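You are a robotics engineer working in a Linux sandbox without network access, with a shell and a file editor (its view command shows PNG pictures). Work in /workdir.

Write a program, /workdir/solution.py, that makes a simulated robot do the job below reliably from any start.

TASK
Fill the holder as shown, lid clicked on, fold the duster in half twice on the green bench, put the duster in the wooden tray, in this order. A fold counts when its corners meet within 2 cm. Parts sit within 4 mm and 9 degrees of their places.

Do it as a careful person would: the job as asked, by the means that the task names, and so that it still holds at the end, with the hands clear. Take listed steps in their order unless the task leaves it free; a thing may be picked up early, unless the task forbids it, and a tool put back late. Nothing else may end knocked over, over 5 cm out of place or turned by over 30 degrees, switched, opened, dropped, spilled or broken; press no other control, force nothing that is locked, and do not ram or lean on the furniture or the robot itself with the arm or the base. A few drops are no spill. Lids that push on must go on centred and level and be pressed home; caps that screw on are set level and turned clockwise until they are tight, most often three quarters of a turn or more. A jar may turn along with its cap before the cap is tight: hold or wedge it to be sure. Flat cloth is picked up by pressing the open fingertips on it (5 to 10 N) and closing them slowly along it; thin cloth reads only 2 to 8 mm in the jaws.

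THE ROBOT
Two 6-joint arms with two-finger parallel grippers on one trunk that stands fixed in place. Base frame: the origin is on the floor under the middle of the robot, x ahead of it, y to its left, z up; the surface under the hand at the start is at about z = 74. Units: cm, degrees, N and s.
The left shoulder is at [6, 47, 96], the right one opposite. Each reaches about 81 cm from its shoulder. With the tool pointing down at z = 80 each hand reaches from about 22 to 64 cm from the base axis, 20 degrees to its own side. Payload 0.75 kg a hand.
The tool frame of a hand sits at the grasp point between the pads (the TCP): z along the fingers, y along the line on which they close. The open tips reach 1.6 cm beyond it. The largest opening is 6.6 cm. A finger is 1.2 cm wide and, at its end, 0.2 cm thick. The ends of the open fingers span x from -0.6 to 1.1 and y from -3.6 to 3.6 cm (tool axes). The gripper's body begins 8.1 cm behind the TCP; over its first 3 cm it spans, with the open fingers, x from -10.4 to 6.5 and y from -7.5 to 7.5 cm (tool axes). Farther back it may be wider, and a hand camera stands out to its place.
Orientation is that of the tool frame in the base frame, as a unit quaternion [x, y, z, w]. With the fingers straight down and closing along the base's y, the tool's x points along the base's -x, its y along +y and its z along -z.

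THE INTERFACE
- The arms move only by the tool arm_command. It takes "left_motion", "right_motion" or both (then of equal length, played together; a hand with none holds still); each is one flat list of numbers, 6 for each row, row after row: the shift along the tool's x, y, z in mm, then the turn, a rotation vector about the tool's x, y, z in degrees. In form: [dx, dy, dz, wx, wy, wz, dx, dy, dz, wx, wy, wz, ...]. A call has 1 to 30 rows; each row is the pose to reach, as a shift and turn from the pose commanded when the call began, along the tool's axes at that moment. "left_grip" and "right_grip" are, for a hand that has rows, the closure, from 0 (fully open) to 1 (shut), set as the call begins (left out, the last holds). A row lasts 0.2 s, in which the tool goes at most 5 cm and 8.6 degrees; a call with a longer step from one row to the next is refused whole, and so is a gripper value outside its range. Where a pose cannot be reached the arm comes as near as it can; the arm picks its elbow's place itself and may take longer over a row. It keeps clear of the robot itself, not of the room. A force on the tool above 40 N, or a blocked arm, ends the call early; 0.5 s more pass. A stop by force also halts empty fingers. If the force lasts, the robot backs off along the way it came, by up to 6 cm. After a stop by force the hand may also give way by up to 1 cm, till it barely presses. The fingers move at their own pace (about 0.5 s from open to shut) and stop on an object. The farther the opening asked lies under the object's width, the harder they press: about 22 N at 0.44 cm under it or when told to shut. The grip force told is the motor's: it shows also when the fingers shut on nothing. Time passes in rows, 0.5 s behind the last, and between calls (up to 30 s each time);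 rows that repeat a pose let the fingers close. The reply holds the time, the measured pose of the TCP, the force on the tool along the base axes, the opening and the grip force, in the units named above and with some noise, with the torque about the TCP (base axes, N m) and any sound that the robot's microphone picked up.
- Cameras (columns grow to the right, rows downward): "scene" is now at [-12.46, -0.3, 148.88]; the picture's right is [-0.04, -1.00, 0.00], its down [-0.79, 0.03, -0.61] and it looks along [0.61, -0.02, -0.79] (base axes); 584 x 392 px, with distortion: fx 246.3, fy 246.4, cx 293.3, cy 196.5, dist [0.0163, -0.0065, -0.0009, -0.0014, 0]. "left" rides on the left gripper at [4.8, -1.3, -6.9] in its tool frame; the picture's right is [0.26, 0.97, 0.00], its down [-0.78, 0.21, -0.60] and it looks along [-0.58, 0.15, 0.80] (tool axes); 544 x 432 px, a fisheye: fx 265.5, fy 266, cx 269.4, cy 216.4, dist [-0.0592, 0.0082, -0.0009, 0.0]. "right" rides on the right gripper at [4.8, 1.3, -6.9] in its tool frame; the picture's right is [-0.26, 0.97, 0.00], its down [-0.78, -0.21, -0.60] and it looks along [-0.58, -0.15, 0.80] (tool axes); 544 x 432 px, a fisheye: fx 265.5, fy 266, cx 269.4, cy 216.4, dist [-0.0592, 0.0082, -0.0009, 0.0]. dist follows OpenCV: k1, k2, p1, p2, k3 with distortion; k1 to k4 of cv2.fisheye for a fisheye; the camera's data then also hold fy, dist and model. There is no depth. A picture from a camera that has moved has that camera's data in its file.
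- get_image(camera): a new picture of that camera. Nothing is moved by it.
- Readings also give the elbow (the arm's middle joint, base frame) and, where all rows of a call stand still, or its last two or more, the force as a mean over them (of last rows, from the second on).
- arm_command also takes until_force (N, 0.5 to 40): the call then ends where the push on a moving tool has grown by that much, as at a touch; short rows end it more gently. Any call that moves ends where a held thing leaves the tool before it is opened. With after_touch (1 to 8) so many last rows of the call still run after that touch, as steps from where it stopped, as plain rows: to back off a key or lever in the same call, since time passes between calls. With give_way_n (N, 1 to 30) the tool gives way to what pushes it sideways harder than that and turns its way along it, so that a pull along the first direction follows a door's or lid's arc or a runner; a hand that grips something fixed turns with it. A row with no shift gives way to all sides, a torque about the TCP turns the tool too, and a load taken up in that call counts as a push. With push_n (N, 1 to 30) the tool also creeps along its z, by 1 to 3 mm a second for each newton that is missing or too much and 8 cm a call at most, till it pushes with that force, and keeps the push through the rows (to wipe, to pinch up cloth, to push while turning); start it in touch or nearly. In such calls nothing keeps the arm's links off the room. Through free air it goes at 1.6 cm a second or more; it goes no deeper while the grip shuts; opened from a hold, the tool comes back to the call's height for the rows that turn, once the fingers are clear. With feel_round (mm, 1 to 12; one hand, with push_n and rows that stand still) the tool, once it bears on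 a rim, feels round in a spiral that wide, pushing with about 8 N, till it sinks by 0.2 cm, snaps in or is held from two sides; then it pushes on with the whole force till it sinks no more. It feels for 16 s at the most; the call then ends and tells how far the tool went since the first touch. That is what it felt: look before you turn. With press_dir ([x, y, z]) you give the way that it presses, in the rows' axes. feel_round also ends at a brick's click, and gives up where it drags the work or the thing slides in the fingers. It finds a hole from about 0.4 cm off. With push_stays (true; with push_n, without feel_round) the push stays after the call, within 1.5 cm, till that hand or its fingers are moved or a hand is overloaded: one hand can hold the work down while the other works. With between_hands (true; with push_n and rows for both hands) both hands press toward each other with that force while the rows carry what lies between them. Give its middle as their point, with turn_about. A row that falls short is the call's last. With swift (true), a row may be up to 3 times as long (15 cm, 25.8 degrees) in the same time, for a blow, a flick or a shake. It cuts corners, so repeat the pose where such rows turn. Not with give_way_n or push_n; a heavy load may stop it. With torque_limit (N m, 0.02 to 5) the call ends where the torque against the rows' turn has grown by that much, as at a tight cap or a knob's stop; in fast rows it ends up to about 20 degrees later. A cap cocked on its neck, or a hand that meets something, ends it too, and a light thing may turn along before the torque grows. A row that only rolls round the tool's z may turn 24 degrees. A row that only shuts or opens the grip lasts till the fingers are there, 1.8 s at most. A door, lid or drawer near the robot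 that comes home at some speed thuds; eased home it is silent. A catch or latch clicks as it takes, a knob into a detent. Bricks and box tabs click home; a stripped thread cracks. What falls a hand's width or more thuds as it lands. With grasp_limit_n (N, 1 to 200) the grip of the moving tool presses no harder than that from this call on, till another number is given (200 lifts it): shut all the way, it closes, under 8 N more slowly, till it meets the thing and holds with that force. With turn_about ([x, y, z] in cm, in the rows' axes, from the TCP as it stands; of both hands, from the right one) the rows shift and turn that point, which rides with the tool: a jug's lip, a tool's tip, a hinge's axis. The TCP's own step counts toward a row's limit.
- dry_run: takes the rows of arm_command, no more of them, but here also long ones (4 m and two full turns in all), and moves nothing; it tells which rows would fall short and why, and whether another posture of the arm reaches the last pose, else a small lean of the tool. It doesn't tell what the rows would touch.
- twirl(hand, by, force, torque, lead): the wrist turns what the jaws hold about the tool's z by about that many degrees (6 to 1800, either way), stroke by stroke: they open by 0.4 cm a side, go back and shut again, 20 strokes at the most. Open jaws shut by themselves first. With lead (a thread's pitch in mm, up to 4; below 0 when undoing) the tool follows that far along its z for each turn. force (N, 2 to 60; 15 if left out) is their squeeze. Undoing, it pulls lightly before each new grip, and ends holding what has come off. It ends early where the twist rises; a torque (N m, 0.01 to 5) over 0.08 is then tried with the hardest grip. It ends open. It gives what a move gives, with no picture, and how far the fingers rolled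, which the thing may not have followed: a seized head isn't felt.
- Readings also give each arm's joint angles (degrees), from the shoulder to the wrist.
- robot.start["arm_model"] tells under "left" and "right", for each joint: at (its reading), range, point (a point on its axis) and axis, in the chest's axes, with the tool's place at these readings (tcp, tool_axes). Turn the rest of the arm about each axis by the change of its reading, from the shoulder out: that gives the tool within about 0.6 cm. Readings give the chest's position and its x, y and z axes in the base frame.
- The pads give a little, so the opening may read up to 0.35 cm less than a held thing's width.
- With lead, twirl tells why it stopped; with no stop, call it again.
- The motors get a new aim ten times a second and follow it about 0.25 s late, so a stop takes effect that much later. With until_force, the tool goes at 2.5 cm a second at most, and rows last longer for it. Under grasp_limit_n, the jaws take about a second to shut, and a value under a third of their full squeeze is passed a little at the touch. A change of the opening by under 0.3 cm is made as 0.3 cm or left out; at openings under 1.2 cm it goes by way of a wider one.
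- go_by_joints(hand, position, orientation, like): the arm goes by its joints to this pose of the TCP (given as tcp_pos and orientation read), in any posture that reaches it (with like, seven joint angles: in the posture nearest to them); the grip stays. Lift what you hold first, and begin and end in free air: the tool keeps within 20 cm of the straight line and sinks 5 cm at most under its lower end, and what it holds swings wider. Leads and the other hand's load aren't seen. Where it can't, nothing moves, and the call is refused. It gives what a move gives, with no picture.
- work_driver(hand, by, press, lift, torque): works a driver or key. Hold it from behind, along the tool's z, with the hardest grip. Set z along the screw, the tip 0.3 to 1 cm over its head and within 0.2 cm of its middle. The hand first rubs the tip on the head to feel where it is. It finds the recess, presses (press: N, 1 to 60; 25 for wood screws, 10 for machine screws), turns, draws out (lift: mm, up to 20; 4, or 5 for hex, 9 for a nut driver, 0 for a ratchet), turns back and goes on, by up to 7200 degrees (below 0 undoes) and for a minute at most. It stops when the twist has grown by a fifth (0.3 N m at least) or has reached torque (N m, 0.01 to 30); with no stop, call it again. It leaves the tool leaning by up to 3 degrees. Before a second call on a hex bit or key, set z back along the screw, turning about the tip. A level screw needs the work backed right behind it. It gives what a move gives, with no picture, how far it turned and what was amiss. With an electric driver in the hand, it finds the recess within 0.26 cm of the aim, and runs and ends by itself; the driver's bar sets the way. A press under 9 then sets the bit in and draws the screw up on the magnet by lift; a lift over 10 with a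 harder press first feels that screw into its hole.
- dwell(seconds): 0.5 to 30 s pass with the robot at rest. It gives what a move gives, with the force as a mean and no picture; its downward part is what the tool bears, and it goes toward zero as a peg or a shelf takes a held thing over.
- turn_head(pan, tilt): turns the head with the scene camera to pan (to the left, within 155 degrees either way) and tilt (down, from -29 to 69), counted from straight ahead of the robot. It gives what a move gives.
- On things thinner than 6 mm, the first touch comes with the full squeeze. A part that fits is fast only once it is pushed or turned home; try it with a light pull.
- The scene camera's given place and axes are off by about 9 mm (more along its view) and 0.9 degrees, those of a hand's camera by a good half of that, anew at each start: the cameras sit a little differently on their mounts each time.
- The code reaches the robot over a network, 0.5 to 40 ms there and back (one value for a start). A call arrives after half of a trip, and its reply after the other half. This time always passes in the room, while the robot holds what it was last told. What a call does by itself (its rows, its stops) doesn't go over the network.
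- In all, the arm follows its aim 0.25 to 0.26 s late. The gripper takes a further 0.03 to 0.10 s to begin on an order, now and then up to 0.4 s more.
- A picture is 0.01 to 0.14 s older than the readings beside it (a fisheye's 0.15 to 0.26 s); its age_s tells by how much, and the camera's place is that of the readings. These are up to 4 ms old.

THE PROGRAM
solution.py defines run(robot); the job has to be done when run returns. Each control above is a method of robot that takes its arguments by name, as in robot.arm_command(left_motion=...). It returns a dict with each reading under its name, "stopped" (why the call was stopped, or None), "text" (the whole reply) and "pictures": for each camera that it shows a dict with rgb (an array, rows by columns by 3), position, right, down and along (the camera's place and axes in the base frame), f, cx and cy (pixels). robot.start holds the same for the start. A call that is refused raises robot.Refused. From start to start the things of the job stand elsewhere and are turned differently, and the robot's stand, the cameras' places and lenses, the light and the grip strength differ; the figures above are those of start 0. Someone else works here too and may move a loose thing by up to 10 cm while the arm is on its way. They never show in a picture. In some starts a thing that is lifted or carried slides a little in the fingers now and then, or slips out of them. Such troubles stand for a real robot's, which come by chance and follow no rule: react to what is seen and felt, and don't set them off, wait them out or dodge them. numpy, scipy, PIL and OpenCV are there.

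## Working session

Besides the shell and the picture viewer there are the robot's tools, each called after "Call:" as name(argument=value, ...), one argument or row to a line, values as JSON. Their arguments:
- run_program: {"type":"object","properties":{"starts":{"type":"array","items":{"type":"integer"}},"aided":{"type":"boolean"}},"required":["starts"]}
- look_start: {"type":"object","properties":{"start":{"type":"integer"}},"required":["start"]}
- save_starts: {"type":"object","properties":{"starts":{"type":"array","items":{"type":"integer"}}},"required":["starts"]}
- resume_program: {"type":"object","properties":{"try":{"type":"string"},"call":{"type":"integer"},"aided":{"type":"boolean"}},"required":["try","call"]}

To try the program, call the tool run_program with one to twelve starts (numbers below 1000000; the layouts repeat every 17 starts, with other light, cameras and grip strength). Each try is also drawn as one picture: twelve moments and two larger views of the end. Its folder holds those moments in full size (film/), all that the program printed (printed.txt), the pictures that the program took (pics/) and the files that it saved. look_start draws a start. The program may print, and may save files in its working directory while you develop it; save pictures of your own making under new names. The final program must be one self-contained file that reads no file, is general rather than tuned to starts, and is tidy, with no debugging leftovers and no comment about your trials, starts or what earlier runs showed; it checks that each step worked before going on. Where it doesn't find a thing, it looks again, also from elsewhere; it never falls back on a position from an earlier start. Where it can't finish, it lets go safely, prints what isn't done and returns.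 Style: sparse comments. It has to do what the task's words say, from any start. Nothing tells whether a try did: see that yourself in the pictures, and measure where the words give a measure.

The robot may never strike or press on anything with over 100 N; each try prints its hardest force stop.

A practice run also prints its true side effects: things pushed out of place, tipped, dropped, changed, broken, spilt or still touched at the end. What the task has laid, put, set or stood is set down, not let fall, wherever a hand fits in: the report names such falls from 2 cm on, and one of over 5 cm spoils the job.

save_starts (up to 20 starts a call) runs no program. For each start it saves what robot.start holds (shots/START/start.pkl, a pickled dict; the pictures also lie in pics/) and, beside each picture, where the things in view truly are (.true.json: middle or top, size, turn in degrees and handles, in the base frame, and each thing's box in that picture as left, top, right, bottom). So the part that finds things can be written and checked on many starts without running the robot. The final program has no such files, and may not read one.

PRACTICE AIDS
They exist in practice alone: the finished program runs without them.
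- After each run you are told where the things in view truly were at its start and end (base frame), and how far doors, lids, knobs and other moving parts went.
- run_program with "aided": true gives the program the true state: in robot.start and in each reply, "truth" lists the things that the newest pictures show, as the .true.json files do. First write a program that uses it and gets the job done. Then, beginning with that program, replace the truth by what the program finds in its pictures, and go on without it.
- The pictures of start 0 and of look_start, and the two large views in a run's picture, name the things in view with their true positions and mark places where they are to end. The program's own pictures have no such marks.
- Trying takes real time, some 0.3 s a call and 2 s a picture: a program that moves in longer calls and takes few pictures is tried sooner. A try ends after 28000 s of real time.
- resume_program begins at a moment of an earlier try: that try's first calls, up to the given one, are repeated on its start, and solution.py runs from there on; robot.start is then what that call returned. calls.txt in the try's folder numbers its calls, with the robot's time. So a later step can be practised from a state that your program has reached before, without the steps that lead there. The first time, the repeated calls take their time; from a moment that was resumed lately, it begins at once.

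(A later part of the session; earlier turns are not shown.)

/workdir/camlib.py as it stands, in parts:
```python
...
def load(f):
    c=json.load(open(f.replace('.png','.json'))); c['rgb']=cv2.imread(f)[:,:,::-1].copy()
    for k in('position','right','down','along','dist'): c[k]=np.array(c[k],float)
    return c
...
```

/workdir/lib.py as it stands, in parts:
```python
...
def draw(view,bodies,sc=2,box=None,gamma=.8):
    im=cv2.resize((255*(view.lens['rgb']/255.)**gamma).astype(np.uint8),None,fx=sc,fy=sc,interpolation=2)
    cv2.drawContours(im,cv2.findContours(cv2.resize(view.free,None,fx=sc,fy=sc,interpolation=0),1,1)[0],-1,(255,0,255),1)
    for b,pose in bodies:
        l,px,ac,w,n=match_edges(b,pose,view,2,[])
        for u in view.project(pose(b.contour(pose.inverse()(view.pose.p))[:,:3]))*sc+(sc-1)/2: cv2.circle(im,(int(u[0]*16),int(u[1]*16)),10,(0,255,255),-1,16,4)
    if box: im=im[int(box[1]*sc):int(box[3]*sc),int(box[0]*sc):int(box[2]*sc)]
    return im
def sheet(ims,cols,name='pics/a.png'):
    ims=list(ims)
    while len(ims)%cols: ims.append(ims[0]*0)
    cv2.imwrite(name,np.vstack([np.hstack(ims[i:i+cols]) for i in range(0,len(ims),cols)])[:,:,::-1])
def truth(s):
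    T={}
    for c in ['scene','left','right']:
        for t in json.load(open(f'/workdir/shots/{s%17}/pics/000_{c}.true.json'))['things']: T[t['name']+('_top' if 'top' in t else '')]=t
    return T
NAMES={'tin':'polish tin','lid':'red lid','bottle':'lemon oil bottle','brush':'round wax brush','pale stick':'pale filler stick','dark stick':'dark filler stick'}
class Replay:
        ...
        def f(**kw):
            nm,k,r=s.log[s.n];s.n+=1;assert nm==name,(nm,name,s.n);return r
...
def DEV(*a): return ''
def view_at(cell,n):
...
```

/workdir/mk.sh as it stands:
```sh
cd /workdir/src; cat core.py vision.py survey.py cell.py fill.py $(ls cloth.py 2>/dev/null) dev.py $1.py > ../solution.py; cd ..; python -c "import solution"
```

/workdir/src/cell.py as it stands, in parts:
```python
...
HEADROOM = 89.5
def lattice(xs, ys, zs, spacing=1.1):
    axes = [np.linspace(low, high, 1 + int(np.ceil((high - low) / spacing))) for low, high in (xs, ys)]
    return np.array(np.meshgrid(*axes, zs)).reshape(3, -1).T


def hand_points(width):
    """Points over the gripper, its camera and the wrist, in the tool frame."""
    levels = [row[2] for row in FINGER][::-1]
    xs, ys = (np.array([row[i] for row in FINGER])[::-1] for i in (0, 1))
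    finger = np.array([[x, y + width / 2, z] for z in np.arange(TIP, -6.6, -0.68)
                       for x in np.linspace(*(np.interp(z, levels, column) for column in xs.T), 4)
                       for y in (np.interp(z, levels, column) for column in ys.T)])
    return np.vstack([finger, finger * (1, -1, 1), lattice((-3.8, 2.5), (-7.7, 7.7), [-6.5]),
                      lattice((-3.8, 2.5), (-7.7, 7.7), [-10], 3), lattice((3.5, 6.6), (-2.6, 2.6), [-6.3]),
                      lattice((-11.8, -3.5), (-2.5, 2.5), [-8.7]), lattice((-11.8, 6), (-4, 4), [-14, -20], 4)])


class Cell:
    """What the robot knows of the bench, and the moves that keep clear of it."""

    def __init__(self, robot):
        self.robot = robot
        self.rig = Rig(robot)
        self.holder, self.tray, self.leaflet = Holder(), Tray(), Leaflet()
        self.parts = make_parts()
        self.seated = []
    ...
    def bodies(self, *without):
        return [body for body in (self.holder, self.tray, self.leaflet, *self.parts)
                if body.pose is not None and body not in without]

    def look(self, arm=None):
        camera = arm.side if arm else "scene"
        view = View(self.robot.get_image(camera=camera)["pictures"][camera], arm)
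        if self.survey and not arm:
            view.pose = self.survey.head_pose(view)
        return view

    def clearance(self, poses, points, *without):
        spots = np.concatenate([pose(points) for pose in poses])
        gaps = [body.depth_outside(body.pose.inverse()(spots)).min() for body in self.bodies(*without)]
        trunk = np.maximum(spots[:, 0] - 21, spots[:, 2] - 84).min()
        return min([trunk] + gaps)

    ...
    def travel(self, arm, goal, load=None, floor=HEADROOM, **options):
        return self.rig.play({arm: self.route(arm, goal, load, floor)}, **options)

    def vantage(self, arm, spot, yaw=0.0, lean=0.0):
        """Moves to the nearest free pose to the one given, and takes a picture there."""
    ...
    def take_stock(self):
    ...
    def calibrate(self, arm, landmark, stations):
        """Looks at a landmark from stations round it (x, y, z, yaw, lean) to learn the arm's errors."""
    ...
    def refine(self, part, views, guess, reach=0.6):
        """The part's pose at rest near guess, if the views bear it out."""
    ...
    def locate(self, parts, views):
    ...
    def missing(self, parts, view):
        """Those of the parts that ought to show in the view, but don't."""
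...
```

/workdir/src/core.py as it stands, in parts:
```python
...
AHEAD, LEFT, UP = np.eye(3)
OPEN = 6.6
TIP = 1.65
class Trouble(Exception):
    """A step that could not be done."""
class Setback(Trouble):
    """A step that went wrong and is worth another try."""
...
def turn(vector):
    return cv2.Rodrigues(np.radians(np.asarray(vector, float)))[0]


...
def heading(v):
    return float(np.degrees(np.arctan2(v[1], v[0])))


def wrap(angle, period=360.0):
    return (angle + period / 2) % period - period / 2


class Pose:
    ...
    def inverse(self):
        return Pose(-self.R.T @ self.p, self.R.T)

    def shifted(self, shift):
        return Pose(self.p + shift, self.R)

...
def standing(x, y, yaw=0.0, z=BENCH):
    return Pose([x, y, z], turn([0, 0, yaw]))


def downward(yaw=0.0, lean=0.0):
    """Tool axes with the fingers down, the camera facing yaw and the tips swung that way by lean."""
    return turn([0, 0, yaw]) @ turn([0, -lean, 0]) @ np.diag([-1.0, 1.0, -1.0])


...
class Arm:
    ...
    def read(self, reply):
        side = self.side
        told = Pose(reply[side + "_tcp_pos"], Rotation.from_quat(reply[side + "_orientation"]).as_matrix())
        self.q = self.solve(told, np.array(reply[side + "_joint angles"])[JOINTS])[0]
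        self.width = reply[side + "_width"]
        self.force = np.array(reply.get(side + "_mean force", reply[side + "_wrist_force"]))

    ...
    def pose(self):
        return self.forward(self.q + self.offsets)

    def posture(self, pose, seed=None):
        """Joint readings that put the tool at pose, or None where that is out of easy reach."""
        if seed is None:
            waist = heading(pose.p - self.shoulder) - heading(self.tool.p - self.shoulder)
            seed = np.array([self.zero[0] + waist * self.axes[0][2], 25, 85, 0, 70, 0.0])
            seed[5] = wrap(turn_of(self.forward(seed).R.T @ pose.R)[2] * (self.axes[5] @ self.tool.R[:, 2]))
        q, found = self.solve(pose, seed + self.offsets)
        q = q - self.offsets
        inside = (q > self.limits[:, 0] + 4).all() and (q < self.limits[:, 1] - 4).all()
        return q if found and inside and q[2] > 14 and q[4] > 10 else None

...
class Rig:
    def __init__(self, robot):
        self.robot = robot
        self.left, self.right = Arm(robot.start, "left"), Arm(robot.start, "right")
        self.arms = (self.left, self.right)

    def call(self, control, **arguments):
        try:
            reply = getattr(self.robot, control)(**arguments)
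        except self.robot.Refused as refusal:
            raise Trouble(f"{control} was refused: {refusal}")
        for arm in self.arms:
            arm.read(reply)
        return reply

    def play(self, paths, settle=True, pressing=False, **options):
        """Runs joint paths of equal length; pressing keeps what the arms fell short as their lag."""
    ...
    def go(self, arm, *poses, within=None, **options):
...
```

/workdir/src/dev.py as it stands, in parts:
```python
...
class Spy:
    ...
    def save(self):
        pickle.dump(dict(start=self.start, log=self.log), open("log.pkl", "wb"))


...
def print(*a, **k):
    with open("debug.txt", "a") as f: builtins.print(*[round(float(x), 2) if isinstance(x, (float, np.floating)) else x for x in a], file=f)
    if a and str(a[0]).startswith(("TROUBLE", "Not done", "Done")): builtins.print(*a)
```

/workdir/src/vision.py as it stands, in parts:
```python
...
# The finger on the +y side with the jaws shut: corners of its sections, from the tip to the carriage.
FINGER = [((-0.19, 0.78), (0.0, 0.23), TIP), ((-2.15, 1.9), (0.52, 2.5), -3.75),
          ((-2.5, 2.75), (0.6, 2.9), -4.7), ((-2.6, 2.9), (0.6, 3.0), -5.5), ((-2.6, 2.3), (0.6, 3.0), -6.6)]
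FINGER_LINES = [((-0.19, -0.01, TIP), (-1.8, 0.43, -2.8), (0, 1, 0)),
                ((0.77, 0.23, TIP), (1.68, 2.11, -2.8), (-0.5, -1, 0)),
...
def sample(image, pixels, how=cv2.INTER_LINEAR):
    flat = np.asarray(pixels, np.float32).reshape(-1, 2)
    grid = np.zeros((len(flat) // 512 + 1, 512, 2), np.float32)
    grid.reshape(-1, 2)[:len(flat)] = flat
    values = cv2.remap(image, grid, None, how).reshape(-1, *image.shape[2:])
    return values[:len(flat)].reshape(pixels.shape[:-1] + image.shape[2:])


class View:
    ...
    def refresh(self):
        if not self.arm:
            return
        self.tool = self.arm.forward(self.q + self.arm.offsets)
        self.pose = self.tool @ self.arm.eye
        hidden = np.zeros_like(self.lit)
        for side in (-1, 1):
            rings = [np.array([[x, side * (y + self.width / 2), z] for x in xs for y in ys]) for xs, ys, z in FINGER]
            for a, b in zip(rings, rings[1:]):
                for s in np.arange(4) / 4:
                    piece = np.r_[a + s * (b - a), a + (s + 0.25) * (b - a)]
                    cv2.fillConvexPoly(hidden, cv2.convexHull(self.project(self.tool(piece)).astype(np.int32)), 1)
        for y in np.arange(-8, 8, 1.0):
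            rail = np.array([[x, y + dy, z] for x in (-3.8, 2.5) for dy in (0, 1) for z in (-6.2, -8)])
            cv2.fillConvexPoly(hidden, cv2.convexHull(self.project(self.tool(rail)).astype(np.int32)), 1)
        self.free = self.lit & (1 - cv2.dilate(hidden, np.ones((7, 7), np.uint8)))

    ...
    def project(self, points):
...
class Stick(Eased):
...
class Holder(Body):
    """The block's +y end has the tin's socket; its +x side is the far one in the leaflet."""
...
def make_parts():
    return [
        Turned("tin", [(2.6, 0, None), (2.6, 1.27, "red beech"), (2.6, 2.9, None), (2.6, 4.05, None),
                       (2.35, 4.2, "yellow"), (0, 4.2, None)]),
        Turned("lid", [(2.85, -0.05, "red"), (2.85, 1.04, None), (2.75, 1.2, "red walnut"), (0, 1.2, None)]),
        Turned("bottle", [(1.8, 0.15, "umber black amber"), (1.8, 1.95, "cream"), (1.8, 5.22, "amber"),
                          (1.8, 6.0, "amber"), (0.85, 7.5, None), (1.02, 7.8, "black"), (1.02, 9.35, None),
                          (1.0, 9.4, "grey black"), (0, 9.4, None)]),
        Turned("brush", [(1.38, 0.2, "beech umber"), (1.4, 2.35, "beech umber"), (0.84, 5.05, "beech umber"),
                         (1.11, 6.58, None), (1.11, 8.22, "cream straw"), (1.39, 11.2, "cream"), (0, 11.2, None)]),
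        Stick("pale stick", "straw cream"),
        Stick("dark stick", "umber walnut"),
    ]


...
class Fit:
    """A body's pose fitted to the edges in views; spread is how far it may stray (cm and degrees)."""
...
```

View /workdir/pics/a.png

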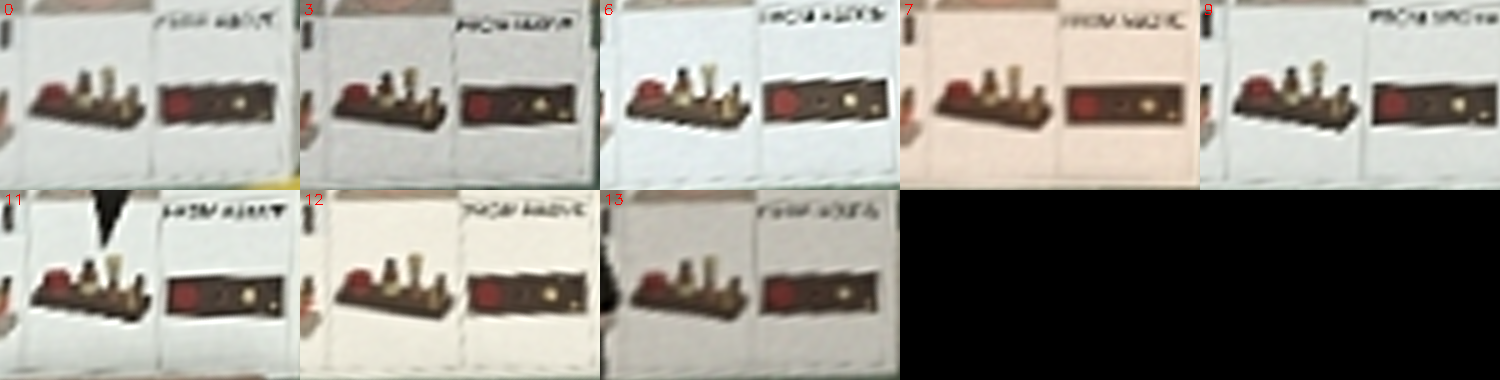

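```bash
cd /workdir && python - <<'E'
s=open('src/core.py').read()
s=s.replace('''        self.arms = (self.left, self.right)
''','''        self.arms = (self.left, self.right)
        self.heard = ""
''').replace('''            arm.read(reply)
        return reply
''','''            arm.read(reply)
        self.heard += str(reply.get("heard") or "")
        return reply
''')
s+='''
    def push(self, arm, force, rows, **options):
        """Bears straight down with that force while the rows stand still."""
        down = [float(v) for v in -UP @ arm.pose.R]
        reply = self.call("arm_command", **{arm.side + "_motion": [0.0] * 6 * rows}, push_n=force, press_dir=down, **options)
        arm.lag = np.zeros(6)
        return reply
'''
open('src/core.py','w').write(s)
s=open('src/vision.py').read()
s=s.replace('''        Stick("pale stick", "straw cream"),
        Stick("dark stick", "umber walnut"),
''','''        Stick("dark stick", "umber walnut"),
        Stick("pale stick", "straw cream"),
''')
open('src/vision.py','w').write(s)
E
cat > src/fill.py <<'E'


# ---------------------------------------------------------------- filling the holder

FLOOR = 1.0
LID_SEAT = 3.2
CONTACT = np.array([0.3, 0.0, TIP - 0.4])
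# How high above its foot each part is gripped, and the opening that this reads.
GRIPS = {"tin": (3.1, 5.1), "lid": (0.8, 5.6), "bottle": (4.8, 3.5), "brush": (7.3, 2.15),
         "pale stick": (4.7, 1.5), "dark stick": (4.7, 1.5)}
OVERVIEW = [(-8, 0, 26, 0, -20), (-10, 12, 22, -20, -10), (-20, 0, 20, 0, 0), (-10, -12, 22, 20, -10)]


def opening(part):
    return min(OPEN, GRIPS[part.name][1] + 1.8)


def grasp(part, pose, R):
    return Pose(pose.p + GRIPS[part.name][0] * UP - R @ CONTACT, R)


def backed_off(tool, distance):
    return tool.shifted(-distance * tool.R[:, 2])


def backed_to(tool, z):
    return backed_off(tool, (tool.p[2] - z) / tool.R[2, 2])


def clear_of(part):
    """How far the fingers draw back from their grip to be clear of the part."""
    return part.height - GRIPS[part.name][0] + 2.5


class Filler:
    def __init__(self, cell):
        self.cell, self.rig, self.arm = cell, cell.rig, cell.rig.left
        self.tin, self.lid = cell.parts[:2]
        self.loose = list(cell.parts)

    def seat(self, part, holder):
        if part is self.lid:
            return holder @ self.cell.holder.pose.inverse() @ self.tin.pose.shifted(LID_SEAT * UP)
        x, y, _ = Holder.sockets[part.name]
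        return holder @ Pose([x, y, FLOOR])

    def best_turn(self, part, pose, lean, liked, *without):
        """The room left and the tool's axes, for the best way to hold the part at pose with this lean."""
        points, choices = hand_points(opening(part)), [(-9, -9, 0)]
        yaws = heading(pose.R[:, 0]) + np.arange(0, 360, 90) if part.symmetry else np.arange(0, 360, 10)
        for yaw in wrap(yaws):
            tool = grasp(part, pose, downward(yaw, lean))
            if all(self.arm.posture(step, easy=True) is not None for step in (tool, tool.shifted(4 * UP), backed_to(tool, HEADROOM))):
                way = [backed_off(tool, d) for d in (0, 1.5, 3, 4.5, 6, 8, 10, 13)] + [tool.shifted(3.5 * UP)]
                room = self.cell.clearance(way, points, part, *without)
                choices.append((min(room, 1.2) - abs(wrap(yaw - liked)) / 300, room, yaw))
        _, room, yaw = max(choices)
        return room, downward(yaw, lean)

    def plan(self, part):
        """The tool's axes for taking the part and for seating it, leaning no more than reach demands."""
        holder, choices = self.cell.holder.pose, []
        for lean in (0, 12, -12, 22, -22, 30, -30, 38, -38, 45, -45):
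            room, placing = self.best_turn(part, self.seat(part, holder), lean, heading(holder.R[:, 1]), self.tin)
            if room > 0.1:
                other_room, picking = self.best_turn(part, part.pose, lean, 40)
                choices.append((min(room, other_room), picking, placing))
                print("  plan", lean, room, other_room, heading(-picking[:, 0]), heading(-placing[:, 0]))
                if choices[-1][0] > 0.6:
                    break
        room, *axes = max(choices, key=lambda choice: choice[0], default=[-9])
        if room < 0.1:
            raise Trouble(f"there is no room for the hand at the {part.name}")
        return axes

    def rescan(self):
        cell = self.cell
        views = [cell.vantage(self.arm, cell.holder.pose.p + row[:3], *row[3:]) for row in OVERVIEW]
        cell.locate(self.loose, views)

    def check_hold(self, part, reply=None):
        if abs(self.arm.width - GRIPS[part.name][1]) > 0.35 or reply and reply["stopped"]:
            raise Setback(f"the {part.name} is not held as it should be")

    def let_go(self, part):
        self.rig.grip(self.arm, opening(part))
        self.rig.go(self.arm, backed_off(self.arm.pose, clear_of(part)), step=1.5)

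    def pick(self, part, R, wary):
        cell, arm, rig = self.cell, self.arm, self.rig
        rig.grip(arm, opening(part))
        cell.travel(arm, backed_to(grasp(part, part.pose, R), HEADROOM))
        for distance in (clear_of(part) - 0.8, 0.0, 0.0):
            view = cell.look(arm)
            others = [other for other in self.loose if other is not part and other.pose]
            part.pose = cell.refine(part, [view], part.pose)
            if part.pose is None or wary and cell.missing(others, view):
                raise Setback("the parts no longer stand where they stood")
            if part.symmetry:
                R = turn([0, 0, wrap(heading(part.pose.R[:, 1]) - heading(R[:, 1]), 90)]) @ R
            if rig.go(arm, backed_off(grasp(part, part.pose, R), distance), within=0.15, step=1.5, until_force=12)["stopped"]:
                raise Setback(f"the hand met something on its way to the {part.name}")
        rig.grip(arm, 0, grasp_limit_n=20)
        part.held, part.support = arm.pose.inverse() @ part.pose, np.inf
        print("  width", arm.width, "held", part.held.p)
        self.check_hold(part)
        self.check_hold(part, rig.go(arm, arm.pose.shifted(1.5 * UP), step=1.0))
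        self.measure(part)

    def measure(self, part):
        """Takes a picture, and from it how the part lies in the fingers if that has changed."""
        view = self.cell.look(self.arm)
        known, grip = view.tool @ part.held, part.held.inverse()(CONTACT)
        support = Fit(part, [view], known, [1e-3] * 6, (2,)).support
        if support < 0.75 * part.support:
            spread = [0.3] * 3 + [5, 5, 5 if part.symmetry else 0.01]
            fits = [Fit(part, [view], known, spread, reaches, pivot=grip) for reaches in ((8, 5, 3, 2, 2), (4, 3, 2, 2))]
            fit = max(fits, key=lambda fit: fit.support)
            print("    refit", support, fit.support, fit.expected)
            if fit.support > max(support + 0.15, 0.5) or part.support > 1:
                part.held, part.support = view.tool.inverse() @ fit.pose, fit.support
        part.pose = view.tool @ part.held
        seat = self.seat(part, self.holder_in(view))
        print("  measure %.2f" % support, "held", part.held.p, (part.pose.R[:2, 2] * 57.3),
              "off", part.pose.p - seat.p, "drift", seat.p - self.seat(part, self.cell.holder.pose).p, DEV(self, part))
        return seat

    def holder_in(self, view):
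        """Where the holder is as this view has it."""
        cell, known = self.cell, self.cell.holder.pose
        fit = Fit(cell.holder, [view], known, [0.3] * 6, (6, 4, 2.5, 2), cell.bodies(cell.holder, cell.leaflet),
                  known.inverse()(view.pose.p))
        return fit.pose if fit.support > 0.5 else known

    @staticmethod
    def over(part, seat, rise, R):
        """The tool pose, turned about as R, that holds the part upright at rise above its seat."""
        R = turn(np.degrees(np.cross((R @ part.held.R)[:, 2], UP))) @ R
        if part.symmetry:
            R = turn([0, 0, wrap(heading(seat.R[:, 0]) - heading((R @ part.held.R)[:, 0]), 90)]) @ R
        return Pose(seat.p + rise * UP - R @ part.held.p, R)

    def align(self, part, seat, rise, R, slack):
        for tries in range(8):
            self.check_hold(part, self.rig.go(self.arm, self.over(part, seat, rise, R)))
            seat = self.measure(part)
            miss = part.pose.p - seat.p
            if np.hypot(*miss[:2]) < slack + 0.015 * tries and miss[2] < rise + 0.3:
                break
        return seat

    def place(self, part, R):
        cell, arm, rig = self.cell, self.arm, self.rig
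        seat = self.seat(part, cell.holder.pose)
        depth = self.tin.height - LID_SEAT if part is self.lid else Holder.height - FLOOR
        self.check_hold(part, cell.travel(arm, self.over(part, seat, depth + 2.0, R), part, 0))
        for attempt in range(4):
            seat = self.align(part, self.measure(part), depth + 0.45, R, 0.1)
            rig.go(arm, self.over(part, seat, -0.4, R).shifted(BIAS), step=0.15, until_force=6)
            self.check_hold(part)
            print("  down", (arm.pose @ part.held).p - seat.p, arm.force)
            if (arm.pose @ part.held).p[2] - seat.p[2] > 0.45:
                r = rig.push(arm, 6, 5, feel_round=4)
                print("  felt", (arm.pose @ part.held).p - seat.p, arm.force, r["text"][-200:] if 0 else "")
            seat = self.measure(part)
            if part.pose.p[2] - seat.p[2] < 0.45:
                return self.let_go(part)
            rig.go(arm, arm.pose.shifted(1.2 * UP))
        raise Setback(f"the {part.name} does not go in")

    def inspect(self, part):
        cell = self.cell
        view = cell.look(self.arm)
        seat = self.seat(part, self.holder_in(view))
        spread = [0.3, 0.3, 0.5, 3, 3, 4 if part.symmetry else 0.01]
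        fit = Fit(part, [view], seat, spread, (8, 5, 3, 2, 2), cell.bodies(part, cell.leaflet))
        miss = fit.pose.p - seat.p
        print("  seated", fit.support, miss, fit.pose.R[:2, 2] * 57.3, DEV(self, part))
        if fit.support < 0.45 or np.abs(miss).max() > 0.5:
            raise Setback(f"the {part.name} is not in its place")
        part.pose = self.seat(part, cell.holder.pose).shifted(np.clip(miss, -0.12, 0.12) * (1, 1, 0))

    def press_lid(self, R):
        arm, rig = self.arm, self.rig
        touch = Pose(self.lid.pose.p + self.lid.height * UP - R @ (CONTACT[0], 0, TIP), R)
        rig.grip(arm, 0)
        rig.go(arm, touch.shifted(1.0 * UP), within=0.2)
        rig.go(arm, touch.shifted(-0.6 * UP), step=0.15, until_force=6)
        for force in (12, 20, 30):
            if "snap" in rig.heard:
                break
            rig.push(arm, force, 10)
            print("  pushed", force, arm.force, arm.pose.p - touch.p)
        rig.go(arm, touch.shifted(3.0 * UP), step=1.0)
        if "snap" not in rig.heard:
            raise Trouble("the lid has not clicked on")

    def fill(self):
        cell, arm = self.cell, self.arm
        views = cell.calibrate(arm, cell.holder, OVERVIEW + [(-2, -4, 17, 80, 0), (-4, 4, 17, -60, 0)])
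        cell.locate(cell.parts, views)
        for part in cell.parts:
            for attempt in range(3):
                print(part.name, "#", cell.robot.n)
                try:
                    if part.pose is None:
                        raise Setback(f"the {part.name} is not to be seen")
                    picking, placing = self.plan(part)
                    self.pick(part, picking, attempt == 0)
                    self.rig.heard = ""
                    self.place(part, placing)
                    self.inspect(part)
                    if part is self.lid:
                        self.press_lid(placing)
                    self.loose.remove(part)
                    break
                except Setback as setback:
                    print("  SETBACK", setback, "#", cell.robot.n, arm.width)
                    cell.look(arm)
                    self.let_go(part)
                    self.rig.grip(arm, OPEN)
                    part.pose = None
                    self.rescan()
E
python - <<'E'
s=open('/workdir/src/core.py').read()
s=s.replace("def posture(self, pose, seed=None):","def posture(self, pose, seed=None, easy=False):")
s=s.replace('''"""Joint readings that put the tool at pose, or None where that is out of easy reach."""''','''"""Joint readings that put the tool at pose, or None; easy leaves room for corrections."""''')
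s=s.replace('''        inside = (q > self.limits[:, 0] + 4).all() and (q < self.limits[:, 1] - 4).all()
        return q if found and inside and q[2] > 14 and q[4] > 10 else None''','''        spare = 12 if easy else 3
        inside = (q > self.limits[:, 0] + spare).all() and (q < self.limits[:, 1] - spare).all()
        return q if found and inside and q[2] > (26 if easy else 9) and q[4] > 6 + spare else None''')
open('/workdir/src/core.py','w').write(s)
E
cat > t18.py <<'E'
from lib import *
for s in range(17):
    st=pickle.load(open(f'shots/{s}/start.pkl','rb'));T=truth(s)
    class R: start=st
    c=Cell(R);b=T['green bench_top']['top'];c.holder.pose=standing(b[0]-10,b[1]+34);f=Filler(c)
    for p in c.parts: t=T[NAMES[p.name]];p.pose=standing(*t['centre'][:2],t['yaw'] if p.symmetry else 0)
    import io,contextlib
    out=[]
    for p in c.parts:
        with contextlib.redirect_stdout(io.StringIO()) as o:
            try:
                a,b=f.plan(p);lean=round(np.degrees(np.arcsin(a[2,0]))*-1)
                L=[l.split()[1:] for l in o.getvalue().splitlines() if int(l.split()[1])in(lean,-lean)];l=max(L,key=lambda l:min(float(l[1]),float(l[2])))
                out.append('%s(%.1f %.1f %d %d)'%(l[0],*map(float,l[1:])))
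            except Trouble as e: out.append('FAIL')
        p.pose=f.seat(p,c.holder.pose)
    print(s,*out)
E
time python t18.py
```

```text
0 0(1.3 1.6 0 90) 0(2.2 1.6 50 90) 0(3.0 2.1 40 90) 0(3.5 4.5 40 90) 0(0.6 2.2 -1 90) 12(0.7 5.8 76 90)
1 0(1.3 4.7 40 90) 0(2.2 1.4 119 90) 0(3.0 2.0 40 90) 12(1.7 8.4 40 40) FAIL -22(0.8 6.3 59 -180)
2 0(1.3 1.2 20 90) 0(2.2 1.4 40 90) 0(3.0 4.8 40 90) 12(1.7 7.0 40 40) FAIL -22(0.8 2.2 79 -180)
3 0(1.3 1.3 40 90) 0(2.2 0.7 170 90) 0(3.0 1.1 20 90) 0(3.5 1.7 10 90) 12(2.0 9.2 37 90) 12(0.7 1.2 7 90)
4 0(1.3 3.5 40 90) 0(2.2 4.6 40 90) 0(3.0 1.7 40 90) 0(3.5 5.3 40 90) 0(0.6 2.1 -25 90) 12(0.7 5.9 70 90)
5 12(1.2 2.7 40 29) 12(1.3 1.9 50 40) 12(1.2 2.5 40 -29) 22(1.4 7.5 40 -59) FAIL 38(1.6 3.0 50 0)
6 0(1.3 3.3 40 90) 0(2.2 1.9 20 90) 0(3.0 2.8 40 90) 0(3.5 7.6 40 90) 0(0.6 1.1 40 90) 12(0.7 5.3 56 90)
7 0(1.3 6.0 40 90) 0(2.2 1.3 40 90) 0(3.0 3.7 40 90) 0(3.4 6.1 40 90) FAIL -22(0.8 1.8 117 -180)
8 0(1.3 1.8 40 90) 0(2.2 1.9 40 90) 0(1.7 4.1 40 50) 0(3.5 2.8 40 90) 0(0.6 2.2 8 90) 12(0.7 7.6 26 90)
9 0(1.3 1.9 40 90) 0(2.2 1.7 130 90) 0(3.0 8.2 40 90) 0(3.5 5.9 40 90) 0(0.6 2.5 42 90) 12(0.7 3.4 35 90)
10 0(1.3 1.7 40 90) 0(2.2 1.8 40 90) 0(3.0 3.7 40 90) 0(3.5 2.3 40 90) FAIL -22(0.8 5.3 74 -180)
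11 0(1.3 1.3 70 90) 0(2.2 1.2 50 90) 0(3.0 4.4 40 90) 0(3.5 4.5 40 90) 12(2.0 1.8 64 90) 12(0.7 3.9 46 90)
12 0(1.3 1.9 -180 90) 0(2.2 1.5 0 90) 0(3.0 1.4 20 90) 0(3.5 5.6 40 90) 12(2.0 6.9 14 90) 12(0.7 3.4 101 90)
13 0(1.3 1.8 40 90) 0(2.2 3.5 40 90) 0(1.4 2.9 40 50) 0(3.5 2.6 40 90) 12(2.0 6.3 23 90) 12(0.7 2.2 38 90)
14 0(1.3 2.6 40 90) 0(2.2 1.3 -130 90) 0(2.6 1.7 40 90) 0(3.5 4.8 40 90) 0(0.6 2.0 55 90) 12(0.7 2.7 65 90)
15 0(1.3 2.6 40 90) 0(2.2 3.2 40 90) 0(3.0 1.4 80 90) 12(1.7 11.0 40 40) FAIL -22(0.8 5.7 50 -180)
16 0(1.3 1.4 40 90) 0(2.2 2.1 59 90) 0(3.0 3.7 40 90) 0(3.5 8.9 40 90) FAIL -22(0.8 4.4 106 -180)
real	0m45.157s
user	0m45.160s
sys	0m0.084s
```

```bash
cd /workdir && cat > src/t_hand.py <<'E'


def run(robot):
    spy = Spy(robot)
    try:
        cell = Cell(spy); cell.take_stock(); L, R = cell.rig.arms
        cell.calibrate(L, cell.holder, OVERVIEW + [(-2, -4, 17, 80, 0), (-4, 4, 17, -60, 0)])
        cell.calibrate(R, cell.tray, [(-4, 0, 26, 0, -10), (-4, 10, 22, -40, 0), (-4, -10, 22, 40, 0), (0, 4, 20, -90, 0), (-16, 0, 16, 0, 15)])
        cell.travel(R, Pose([36, -12, 98], downward(90, 50)))
        for yaw, w in ((0, 6.6), (0, 1.5), (45, 1.5), (90, 1.5), (-90, 1.5)):
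            cell.rig.grip(L, w)
            cell.travel(L, Pose([36, 10, 94], downward(yaw)))
            cell.look(R); print("pic", spy.n)
    except Trouble as e:
        print("TROUBLE", e)
    finally:
        spy.save()
E
sh mk.sh t_hand
```

```text
(no output)
```

Call:
run_program(
  starts=[6],
)

```text
start 6: the program ran to its end; ended at 90 s after 43 calls; force stops 0; side effects: none; picture: runs/014_start6/film.png
truly, at the start (base frame, cm): polish tin middle [36.8, 20.0, 76.1], turned -139.0 degrees; lemon oil bottle middle [41.1, 50.0, 78.7], turned -65.0 degrees; round wax brush middle [36.8, 40.2, 79.6], turned -2.0 degrees; pale filler stick middle [35.2, 29.8, 77.1], turned 56.0 degrees; dark filler stick middle [26.9, 17.9, 77.1], turned 130.0 degrees; red lid middle [44.6, 35.4, 74.6], turned -28.0 degrees; duster middle [49.3, -4.4, 74.0], its own corners [[32.7, 14.3, 74.1], [31.0, -20.0, 74.1], [65.1, -22.3, 74.1], [66.8, 12.0, 74.1]], 100% lying open; green bench top [65.0, -3.0, 74.0], turned -90.0 degrees; wooden tray top [52.8, -41.4, 74.5], turned -63.0 degrees; wooden tray middle [52.8, -41.4, 75.5], turned -63.0 degrees
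truly, at the end (base frame, cm): polish tin middle [36.8, 20.0, 76.1], turned -139.0 degrees; lemon oil bottle middle [41.1, 50.0, 78.7], turned -65.0 degrees; round wax brush middle [36.8, 40.2, 79.6], turned -2.0 degrees; pale filler stick middle [35.2, 29.8, 77.1], turned 56.0 degrees; dark filler stick middle [26.9, 17.9, 77.1], turned 130.0 degrees; red lid middle [44.6, 35.4, 74.6], turned -28.0 degrees; duster middle [49.3, -4.4, 74.0], its own corners [[32.7, 14.3, 74.1], [31.0, -20.0, 74.1], [65.1, -22.3, 74.1], [66.8, 12.0, 74.1]], 100% lying open; green bench top [65.0, -3.0, 74.0], turned -90.0 degrees; wooden tray top [52.8, -41.4, 74.5], turned -63.0 degrees; wooden tray middle [52.8, -41.4, 75.5], turned -63.0 degrees
```

```bash
cd /workdir && cat runs/014_start6/debug.txt | cut -c1-150; cat > t19.py <<'E'
from lib import *
import io,contextlib
with contextlib.redirect_stdout(io.StringIO()):
    cell=Cell(Replay('runs/014_start6'));cell.take_stock();L,R=cell.rig.arms
    cell.calibrate(L, cell.holder, OVERVIEW + [(-2, -4, 17, 80, 0), (-4, 4, 17, -60, 0)])
    cell.calibrate(R, cell.tray, [(-4, 0, 26, 0, -10), (-4, 10, 22, -40, 0), (-4, -10, 22, 40, 0), (0, 4, 20, -90, 0), (-16, 0, 16, 0, 15)])
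ns=[i+1 for i,l in enumerate(cell.robot.log) if l[0]=='get_image' and l[1]['camera']=='right'][-5:]
ims=[]
for n in (ns[0],ns[1],ns[3],ns[4]):
    v=view_at(cell,n);im=draw(v,[],2.4,gamma=.5)
    for u in v.project(L.pose(hand_points(L.width)))*2.4+.7: cv2.circle(im,(int(u[0]),int(u[1])),1,(0,255,255),-1)
    ims.append(im[100:850,250:1050][::-1,::-1])
sheet(ims,2)
E
python t19.py
```

```text
holder 0.49 1.0 [54.2  30.85 75.21]
tray 0.59 0.98 [ 52.37 -42.23  74.64]
leaflet 0.68 0.99 [76.97 31.55 77.21]
left 6 [ 0.4  -0.51  0.73  0.11 -0.79 -2.97] [0.72 1.86 0.61 0.64 1.12 0.66 0.61 0.9 ]
right 5 [-1.58 -0.3   0.28  3.06 -0.71 -1.37] [ 0.71  2.02  0.58  0.73  1.14  0.61  0.67  0.93  0.77 10.23  0.62  0.54  0.74]
pic 30
pic 33
pic 36
pic 39
pic 43
```

View /workdir/pics/a.png

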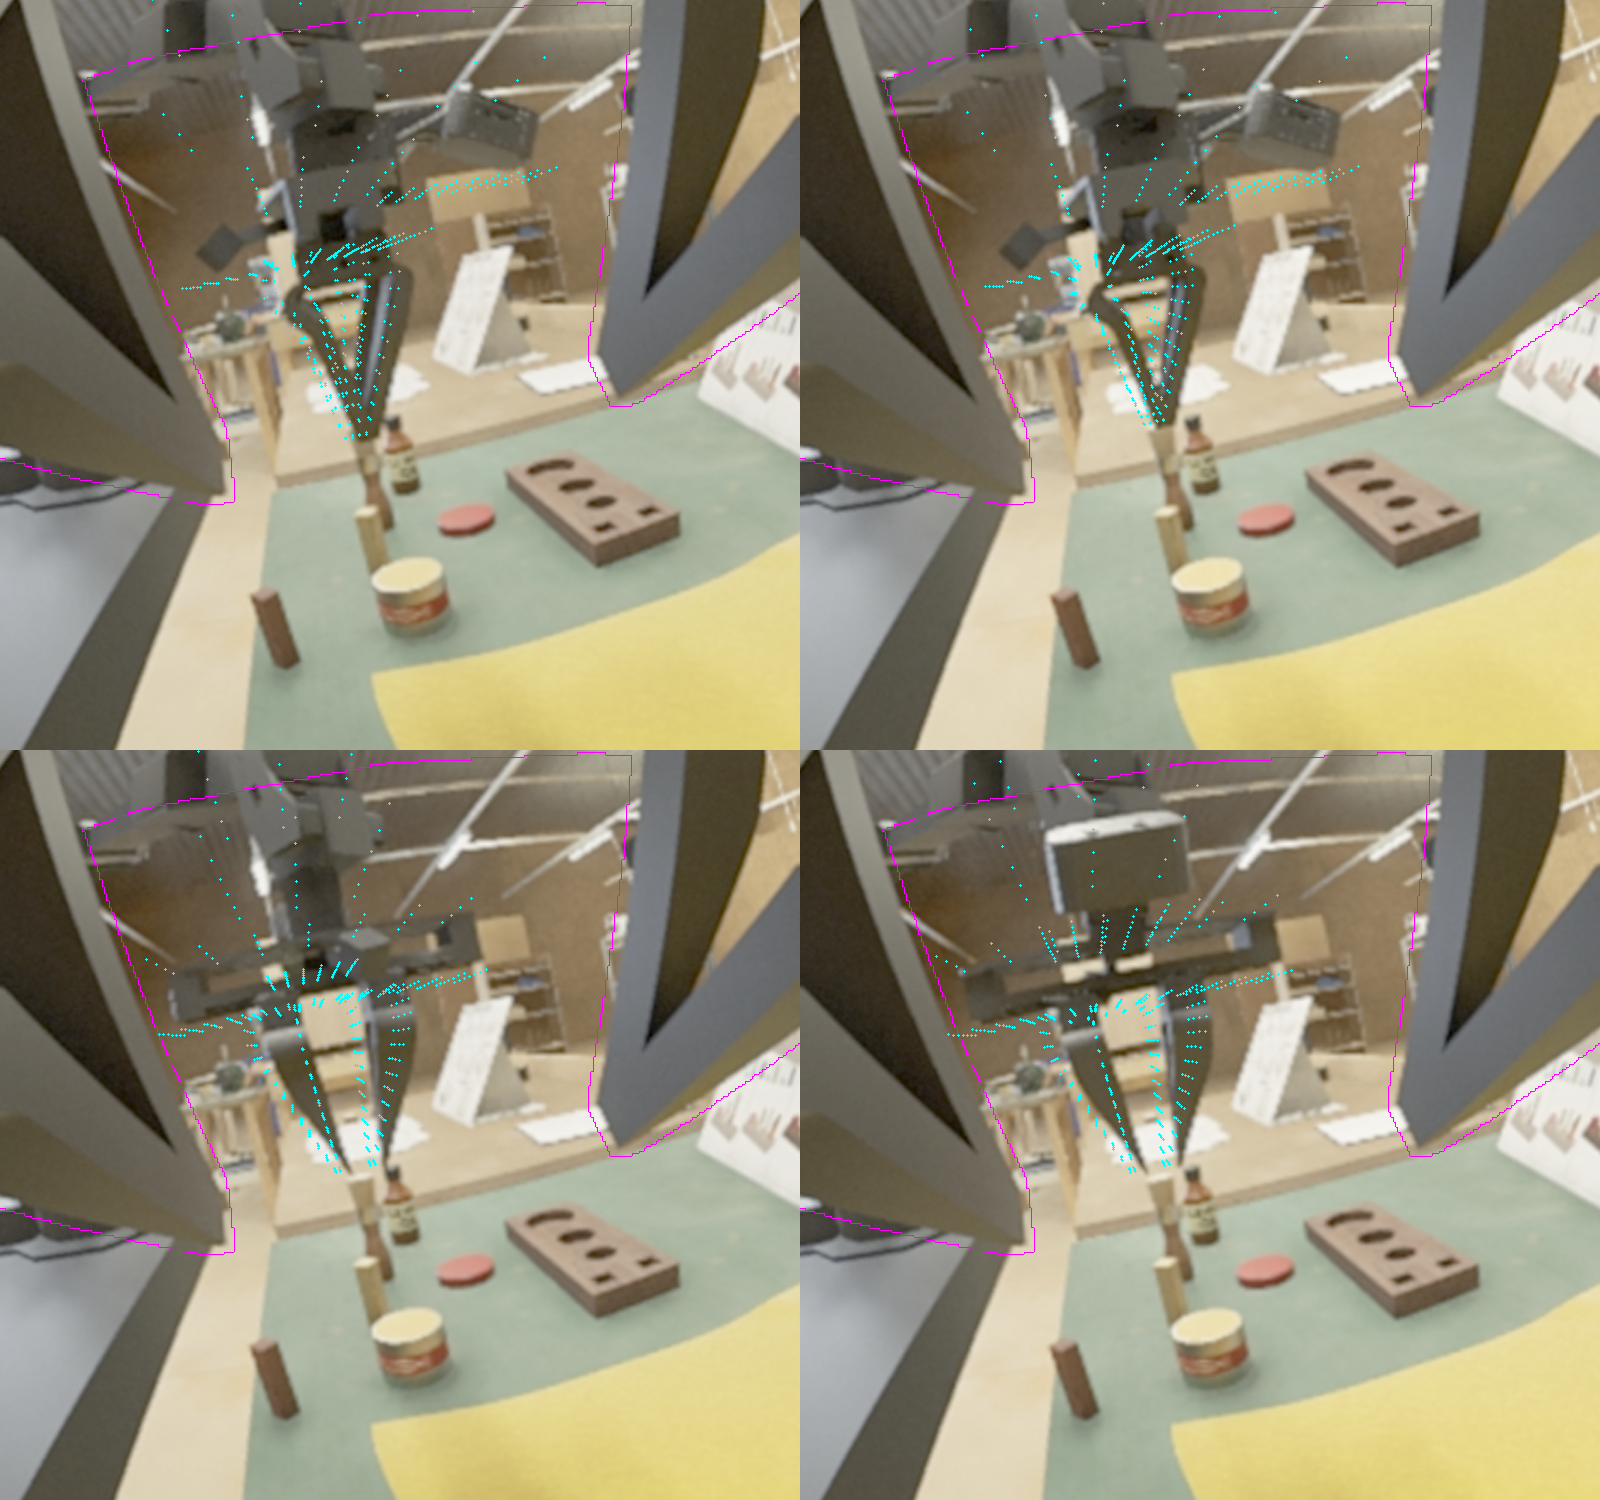

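```bash
cd /workdir && cat >> t19.py <<'E'
ims=[]
def rect(n,f,lab):
    v=view_at(cell,n);T=L.pose.shifted([.65,0,0.05]);a=np.arange(-12,12,.04);z=np.arange(-15,3,.04)
    P=np.array([[f(u,w) for u in a] for w in z]);im=sample((255*(v.lens['rgb']/255.)**.45).astype(np.uint8),v.project(T(P)),cv2.INTER_CUBIC).copy()
    for u in range(-12,12):
        for w in range(-15,3): cv2.circle(im,(int((u+12)*25),int((w+15)*25)),2 if u%5==0 and w%5==0 else 1,(255,0,0) if u==0 or w==0 else (0,255,255),-1)
    cv2.putText(im,lab,(5,20),0,.6,(255,255,0),2);ims.append(im)
rect(ns[3],lambda u,w:(0,u,w),'x=0 yaw90');rect(ns[1],lambda u,w:(u,-7.5,w),'y=-7.5 yaw0');rect(ns[1],lambda u,w:(u,-2,w),'y=-2 yaw0');rect(ns[4],lambda u,w:(-8,u,w),'x=-8 yaw-90')
sheet(ims,2)
E
python t19.py
```

```text
(no output)
```

View /workdir/pics/a.png

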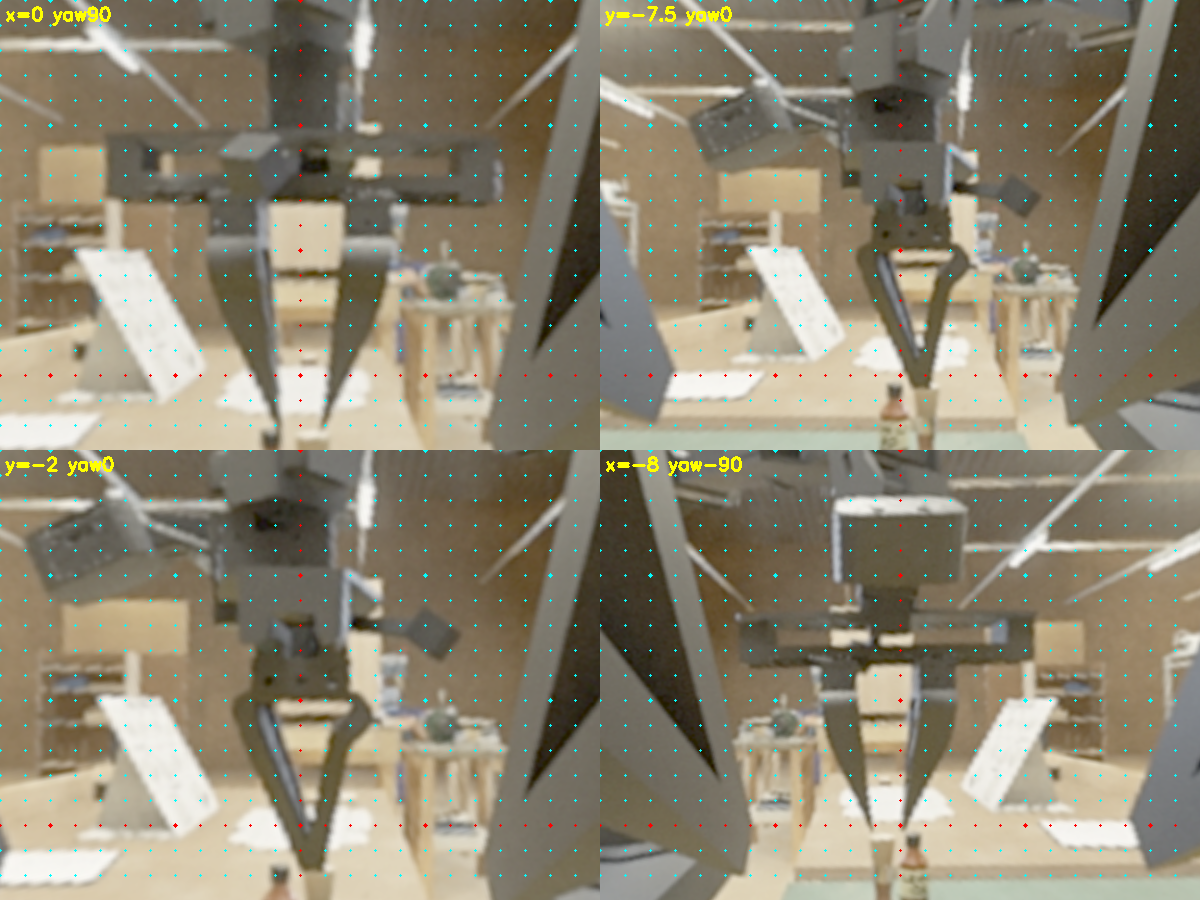

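```bash
cd /workdir && python - <<'E'
s=open('src/cell.py').read()
a=s.index('    return np.vstack([finger, finger');b=s.index('class Cell:')
s=s[:a]+'''    rail, lens = lattice((-1.8, 1.9), (-7.7, 7.7), [-7.1, -9.9]), lattice((4, 6.5), (-3, 3), [-6.6])
    bracket, box = lattice((-3.6, -2.5), (-2.6, 2.6), [-8.1]), lattice((-10.8, -5), (-2.7, 2.7), [-9.3])
    return np.vstack([finger, finger * (1, -1, 1), rail, lens, bracket, box, lattice((-11.5, 4), (-3, 3), [-12, -18], 3)])


'''+s[b:]
open('src/cell.py','w').write(s)
s=open('src/vision.py').read()
a=s.index('        for y in np.arange(-8, 8, 1.0):');b=s.index('        self.free = self.lit & (1 - cv2.dilate')
s=s[:a]+s[b:]
s=s.replace("((-2.6, 2.9), (0.6, 3.0), -5.5), ((-2.6, 2.3), (0.6, 3.0), -6.6)]","((-2.6, 2.9), (0.6, 3.0), -5.3), ((-2.1, 2.2), (0.6, 3.0), -6.6)]")
open('src/vision.py','w').write(s)
s=open('src/fill.py').read()
s=s.replace('"pale stick": (4.7, 1.5), "dark stick": (4.7, 1.5)','"pale stick": (5.1, 1.5), "dark stick": (5.1, 1.5)')
open('src/fill.py','w').write(s)
E
python t18.py | cut -d' ' -f1,14-30
```

```text
0 0(3.5 4.5 40 90) 0(0.6 2.9 -1 90) 0(0.6 5.9 76 90)
1 12(1.7 8.4 40 40) FAIL -22(0.8 8.1 59 -180)
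2 12(1.7 7.0 40 40) FAIL -22(0.8 3.0 79 -180)
3 0(3.5 1.7 10 90) 0(0.6 10.3 37 90) 0(0.6 2.9 7 90)
4 0(3.5 5.3 40 90) 0(0.6 1.2 65 90) 0(0.6 6.4 70 90)
5 22(1.4 7.5 40 -59) FAIL 38(1.6 4.1 50 0)
6 0(3.5 7.6 40 90) 0(0.6 1.3 40 90) 0(0.6 6.9 56 90)
7 0(3.4 6.1 40 90) FAIL -22(0.8 2.0 117 -180)
8 0(3.5 2.8 40 90) 0(0.6 2.4 8 90) 0(0.6 7.9 26 90)
9 0(3.5 5.9 40 90) 0(0.6 2.9 42 90) 0(0.6 4.7 35 90)
10 0(3.5 2.3 40 90) FAIL -22(0.8 5.6 74 -180)
11 0(3.5 4.5 40 90) 0(0.6 2.2 64 90) 0(0.6 4.3 46 90)
12 0(3.5 5.6 40 90) 0(0.6 6.2 14 90) 0(0.6 4.7 11 90)
13 0(3.5 2.6 40 90) 0(0.6 8.4 23 90) 0(0.6 2.6 38 90)
14 0(3.5 4.8 40 90) 0(0.6 1.9 55 90) 0(0.6 3.1 65 90)
15 12(1.7 11.0 40 40) FAIL -22(0.8 6.8 50 -180)
16 0(3.5 9.4 40 90) FAIL 0(0.6 4.9 16 90)
```

```bash
cd /workdir && python - <<'E'
s=open('src/vision.py').read()
a=s.index('FINGER = [');b=s.index('FINGER_LINES = ')
s=s[:a]+'''FINGER = [((-0.19, 0.78), (0.0, 0.23), TIP), ((-1.45, 1.5), (0.33, 1.85), -1.8), ((-2.15, 1.9), (0.52, 2.55), -3.75),
          ((-2.5, 2.75), (0.6, 2.7), -4.7), ((-2.6, 2.9), (0.6, 2.7), -5.3), ((-2.1, 2.2), (0.6, 2.7), -6.6)]
'''+s[b:]
open('src/vision.py','w').write(s)
s=open('src/fill.py').read()
s=s.replace('"pale stick": (5.1, 1.5), "dark stick": (5.1, 1.5)','"pale stick": (5.4, 1.5), "dark stick": (5.4, 1.5)')
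open('src/fill.py','w').write(s)
E
cat > t20.py <<'E'
from lib import *
st=pickle.load(open(f'shots/5/start.pkl','rb'))
class R: start=st
c=Cell(R);c.holder.pose=standing(60,16);f=Filler(c)
for p in c.parts[:4]: p.pose=f.seat(p,c.holder.pose)
p=c.parts[4];seat=f.seat(p,c.holder.pose)
for yaw,sg in((0,1),(180,-1)):
  for lean in(12,22,30,38,45,52,60):
    o=[]
    for w in(1.5,2.2):
      for roll in(0,4):
        T=grasp(p,seat,turn([roll,0,0])@downward(yaw,sg*lean))
        o.append(c.clearance([backed_off(T,d) for d in(0,1,2,3,4.5)]+[T.shifted(k*UP) for k in(1,2,3.5)],hand_points(w),p))
    print(yaw,lean,np.array(o),f.arm.posture(T))
E
python t20.py
```

```text
0 12 [ 0.07  0.43 -0.27  0.08] None
0 22 [ 0.13  0.43 -0.22  0.08] None
0 30 [ 0.04  0.4  -0.31  0.05] None
0 38 [ 0.12  0.45 -0.15  0.13] None
0 45 [ 0.16  0.53 -0.17  0.18] [ 45.12  64.29  41.32 -43.97  50.48  65.05]
0 52 [ 0.19  0.55 -0.12  0.2 ] [ 46.26  62.18  49.48 -57.47  45.26  78.35]
0 60 [0.44 0.71 0.16 0.42] [ 47.4   61.71  55.54 -74.16  43.39  94.52]
180 12 [ 0.04  0.4  -0.31  0.05] None
180 22 [ 0.11  0.47 -0.21  0.13] None
180 30 [ 0.07  0.42 -0.27  0.07] None
180 38 [ 0.1   0.54 -0.13  0.19] None
180 45 [ 0.06  0.44 -0.17  0.12] [  45.39   63.57   43.64  -45.1    49.49 -113.17]
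180 52 [0.37 0.63 0.07 0.32] [ 46.51  61.91  51.03 -58.71  44.76 -99.86]
180 60 [0.61 0.81 0.31 0.5 ] [ 47.59  61.8   56.5  -75.31  43.3  -83.85]
```

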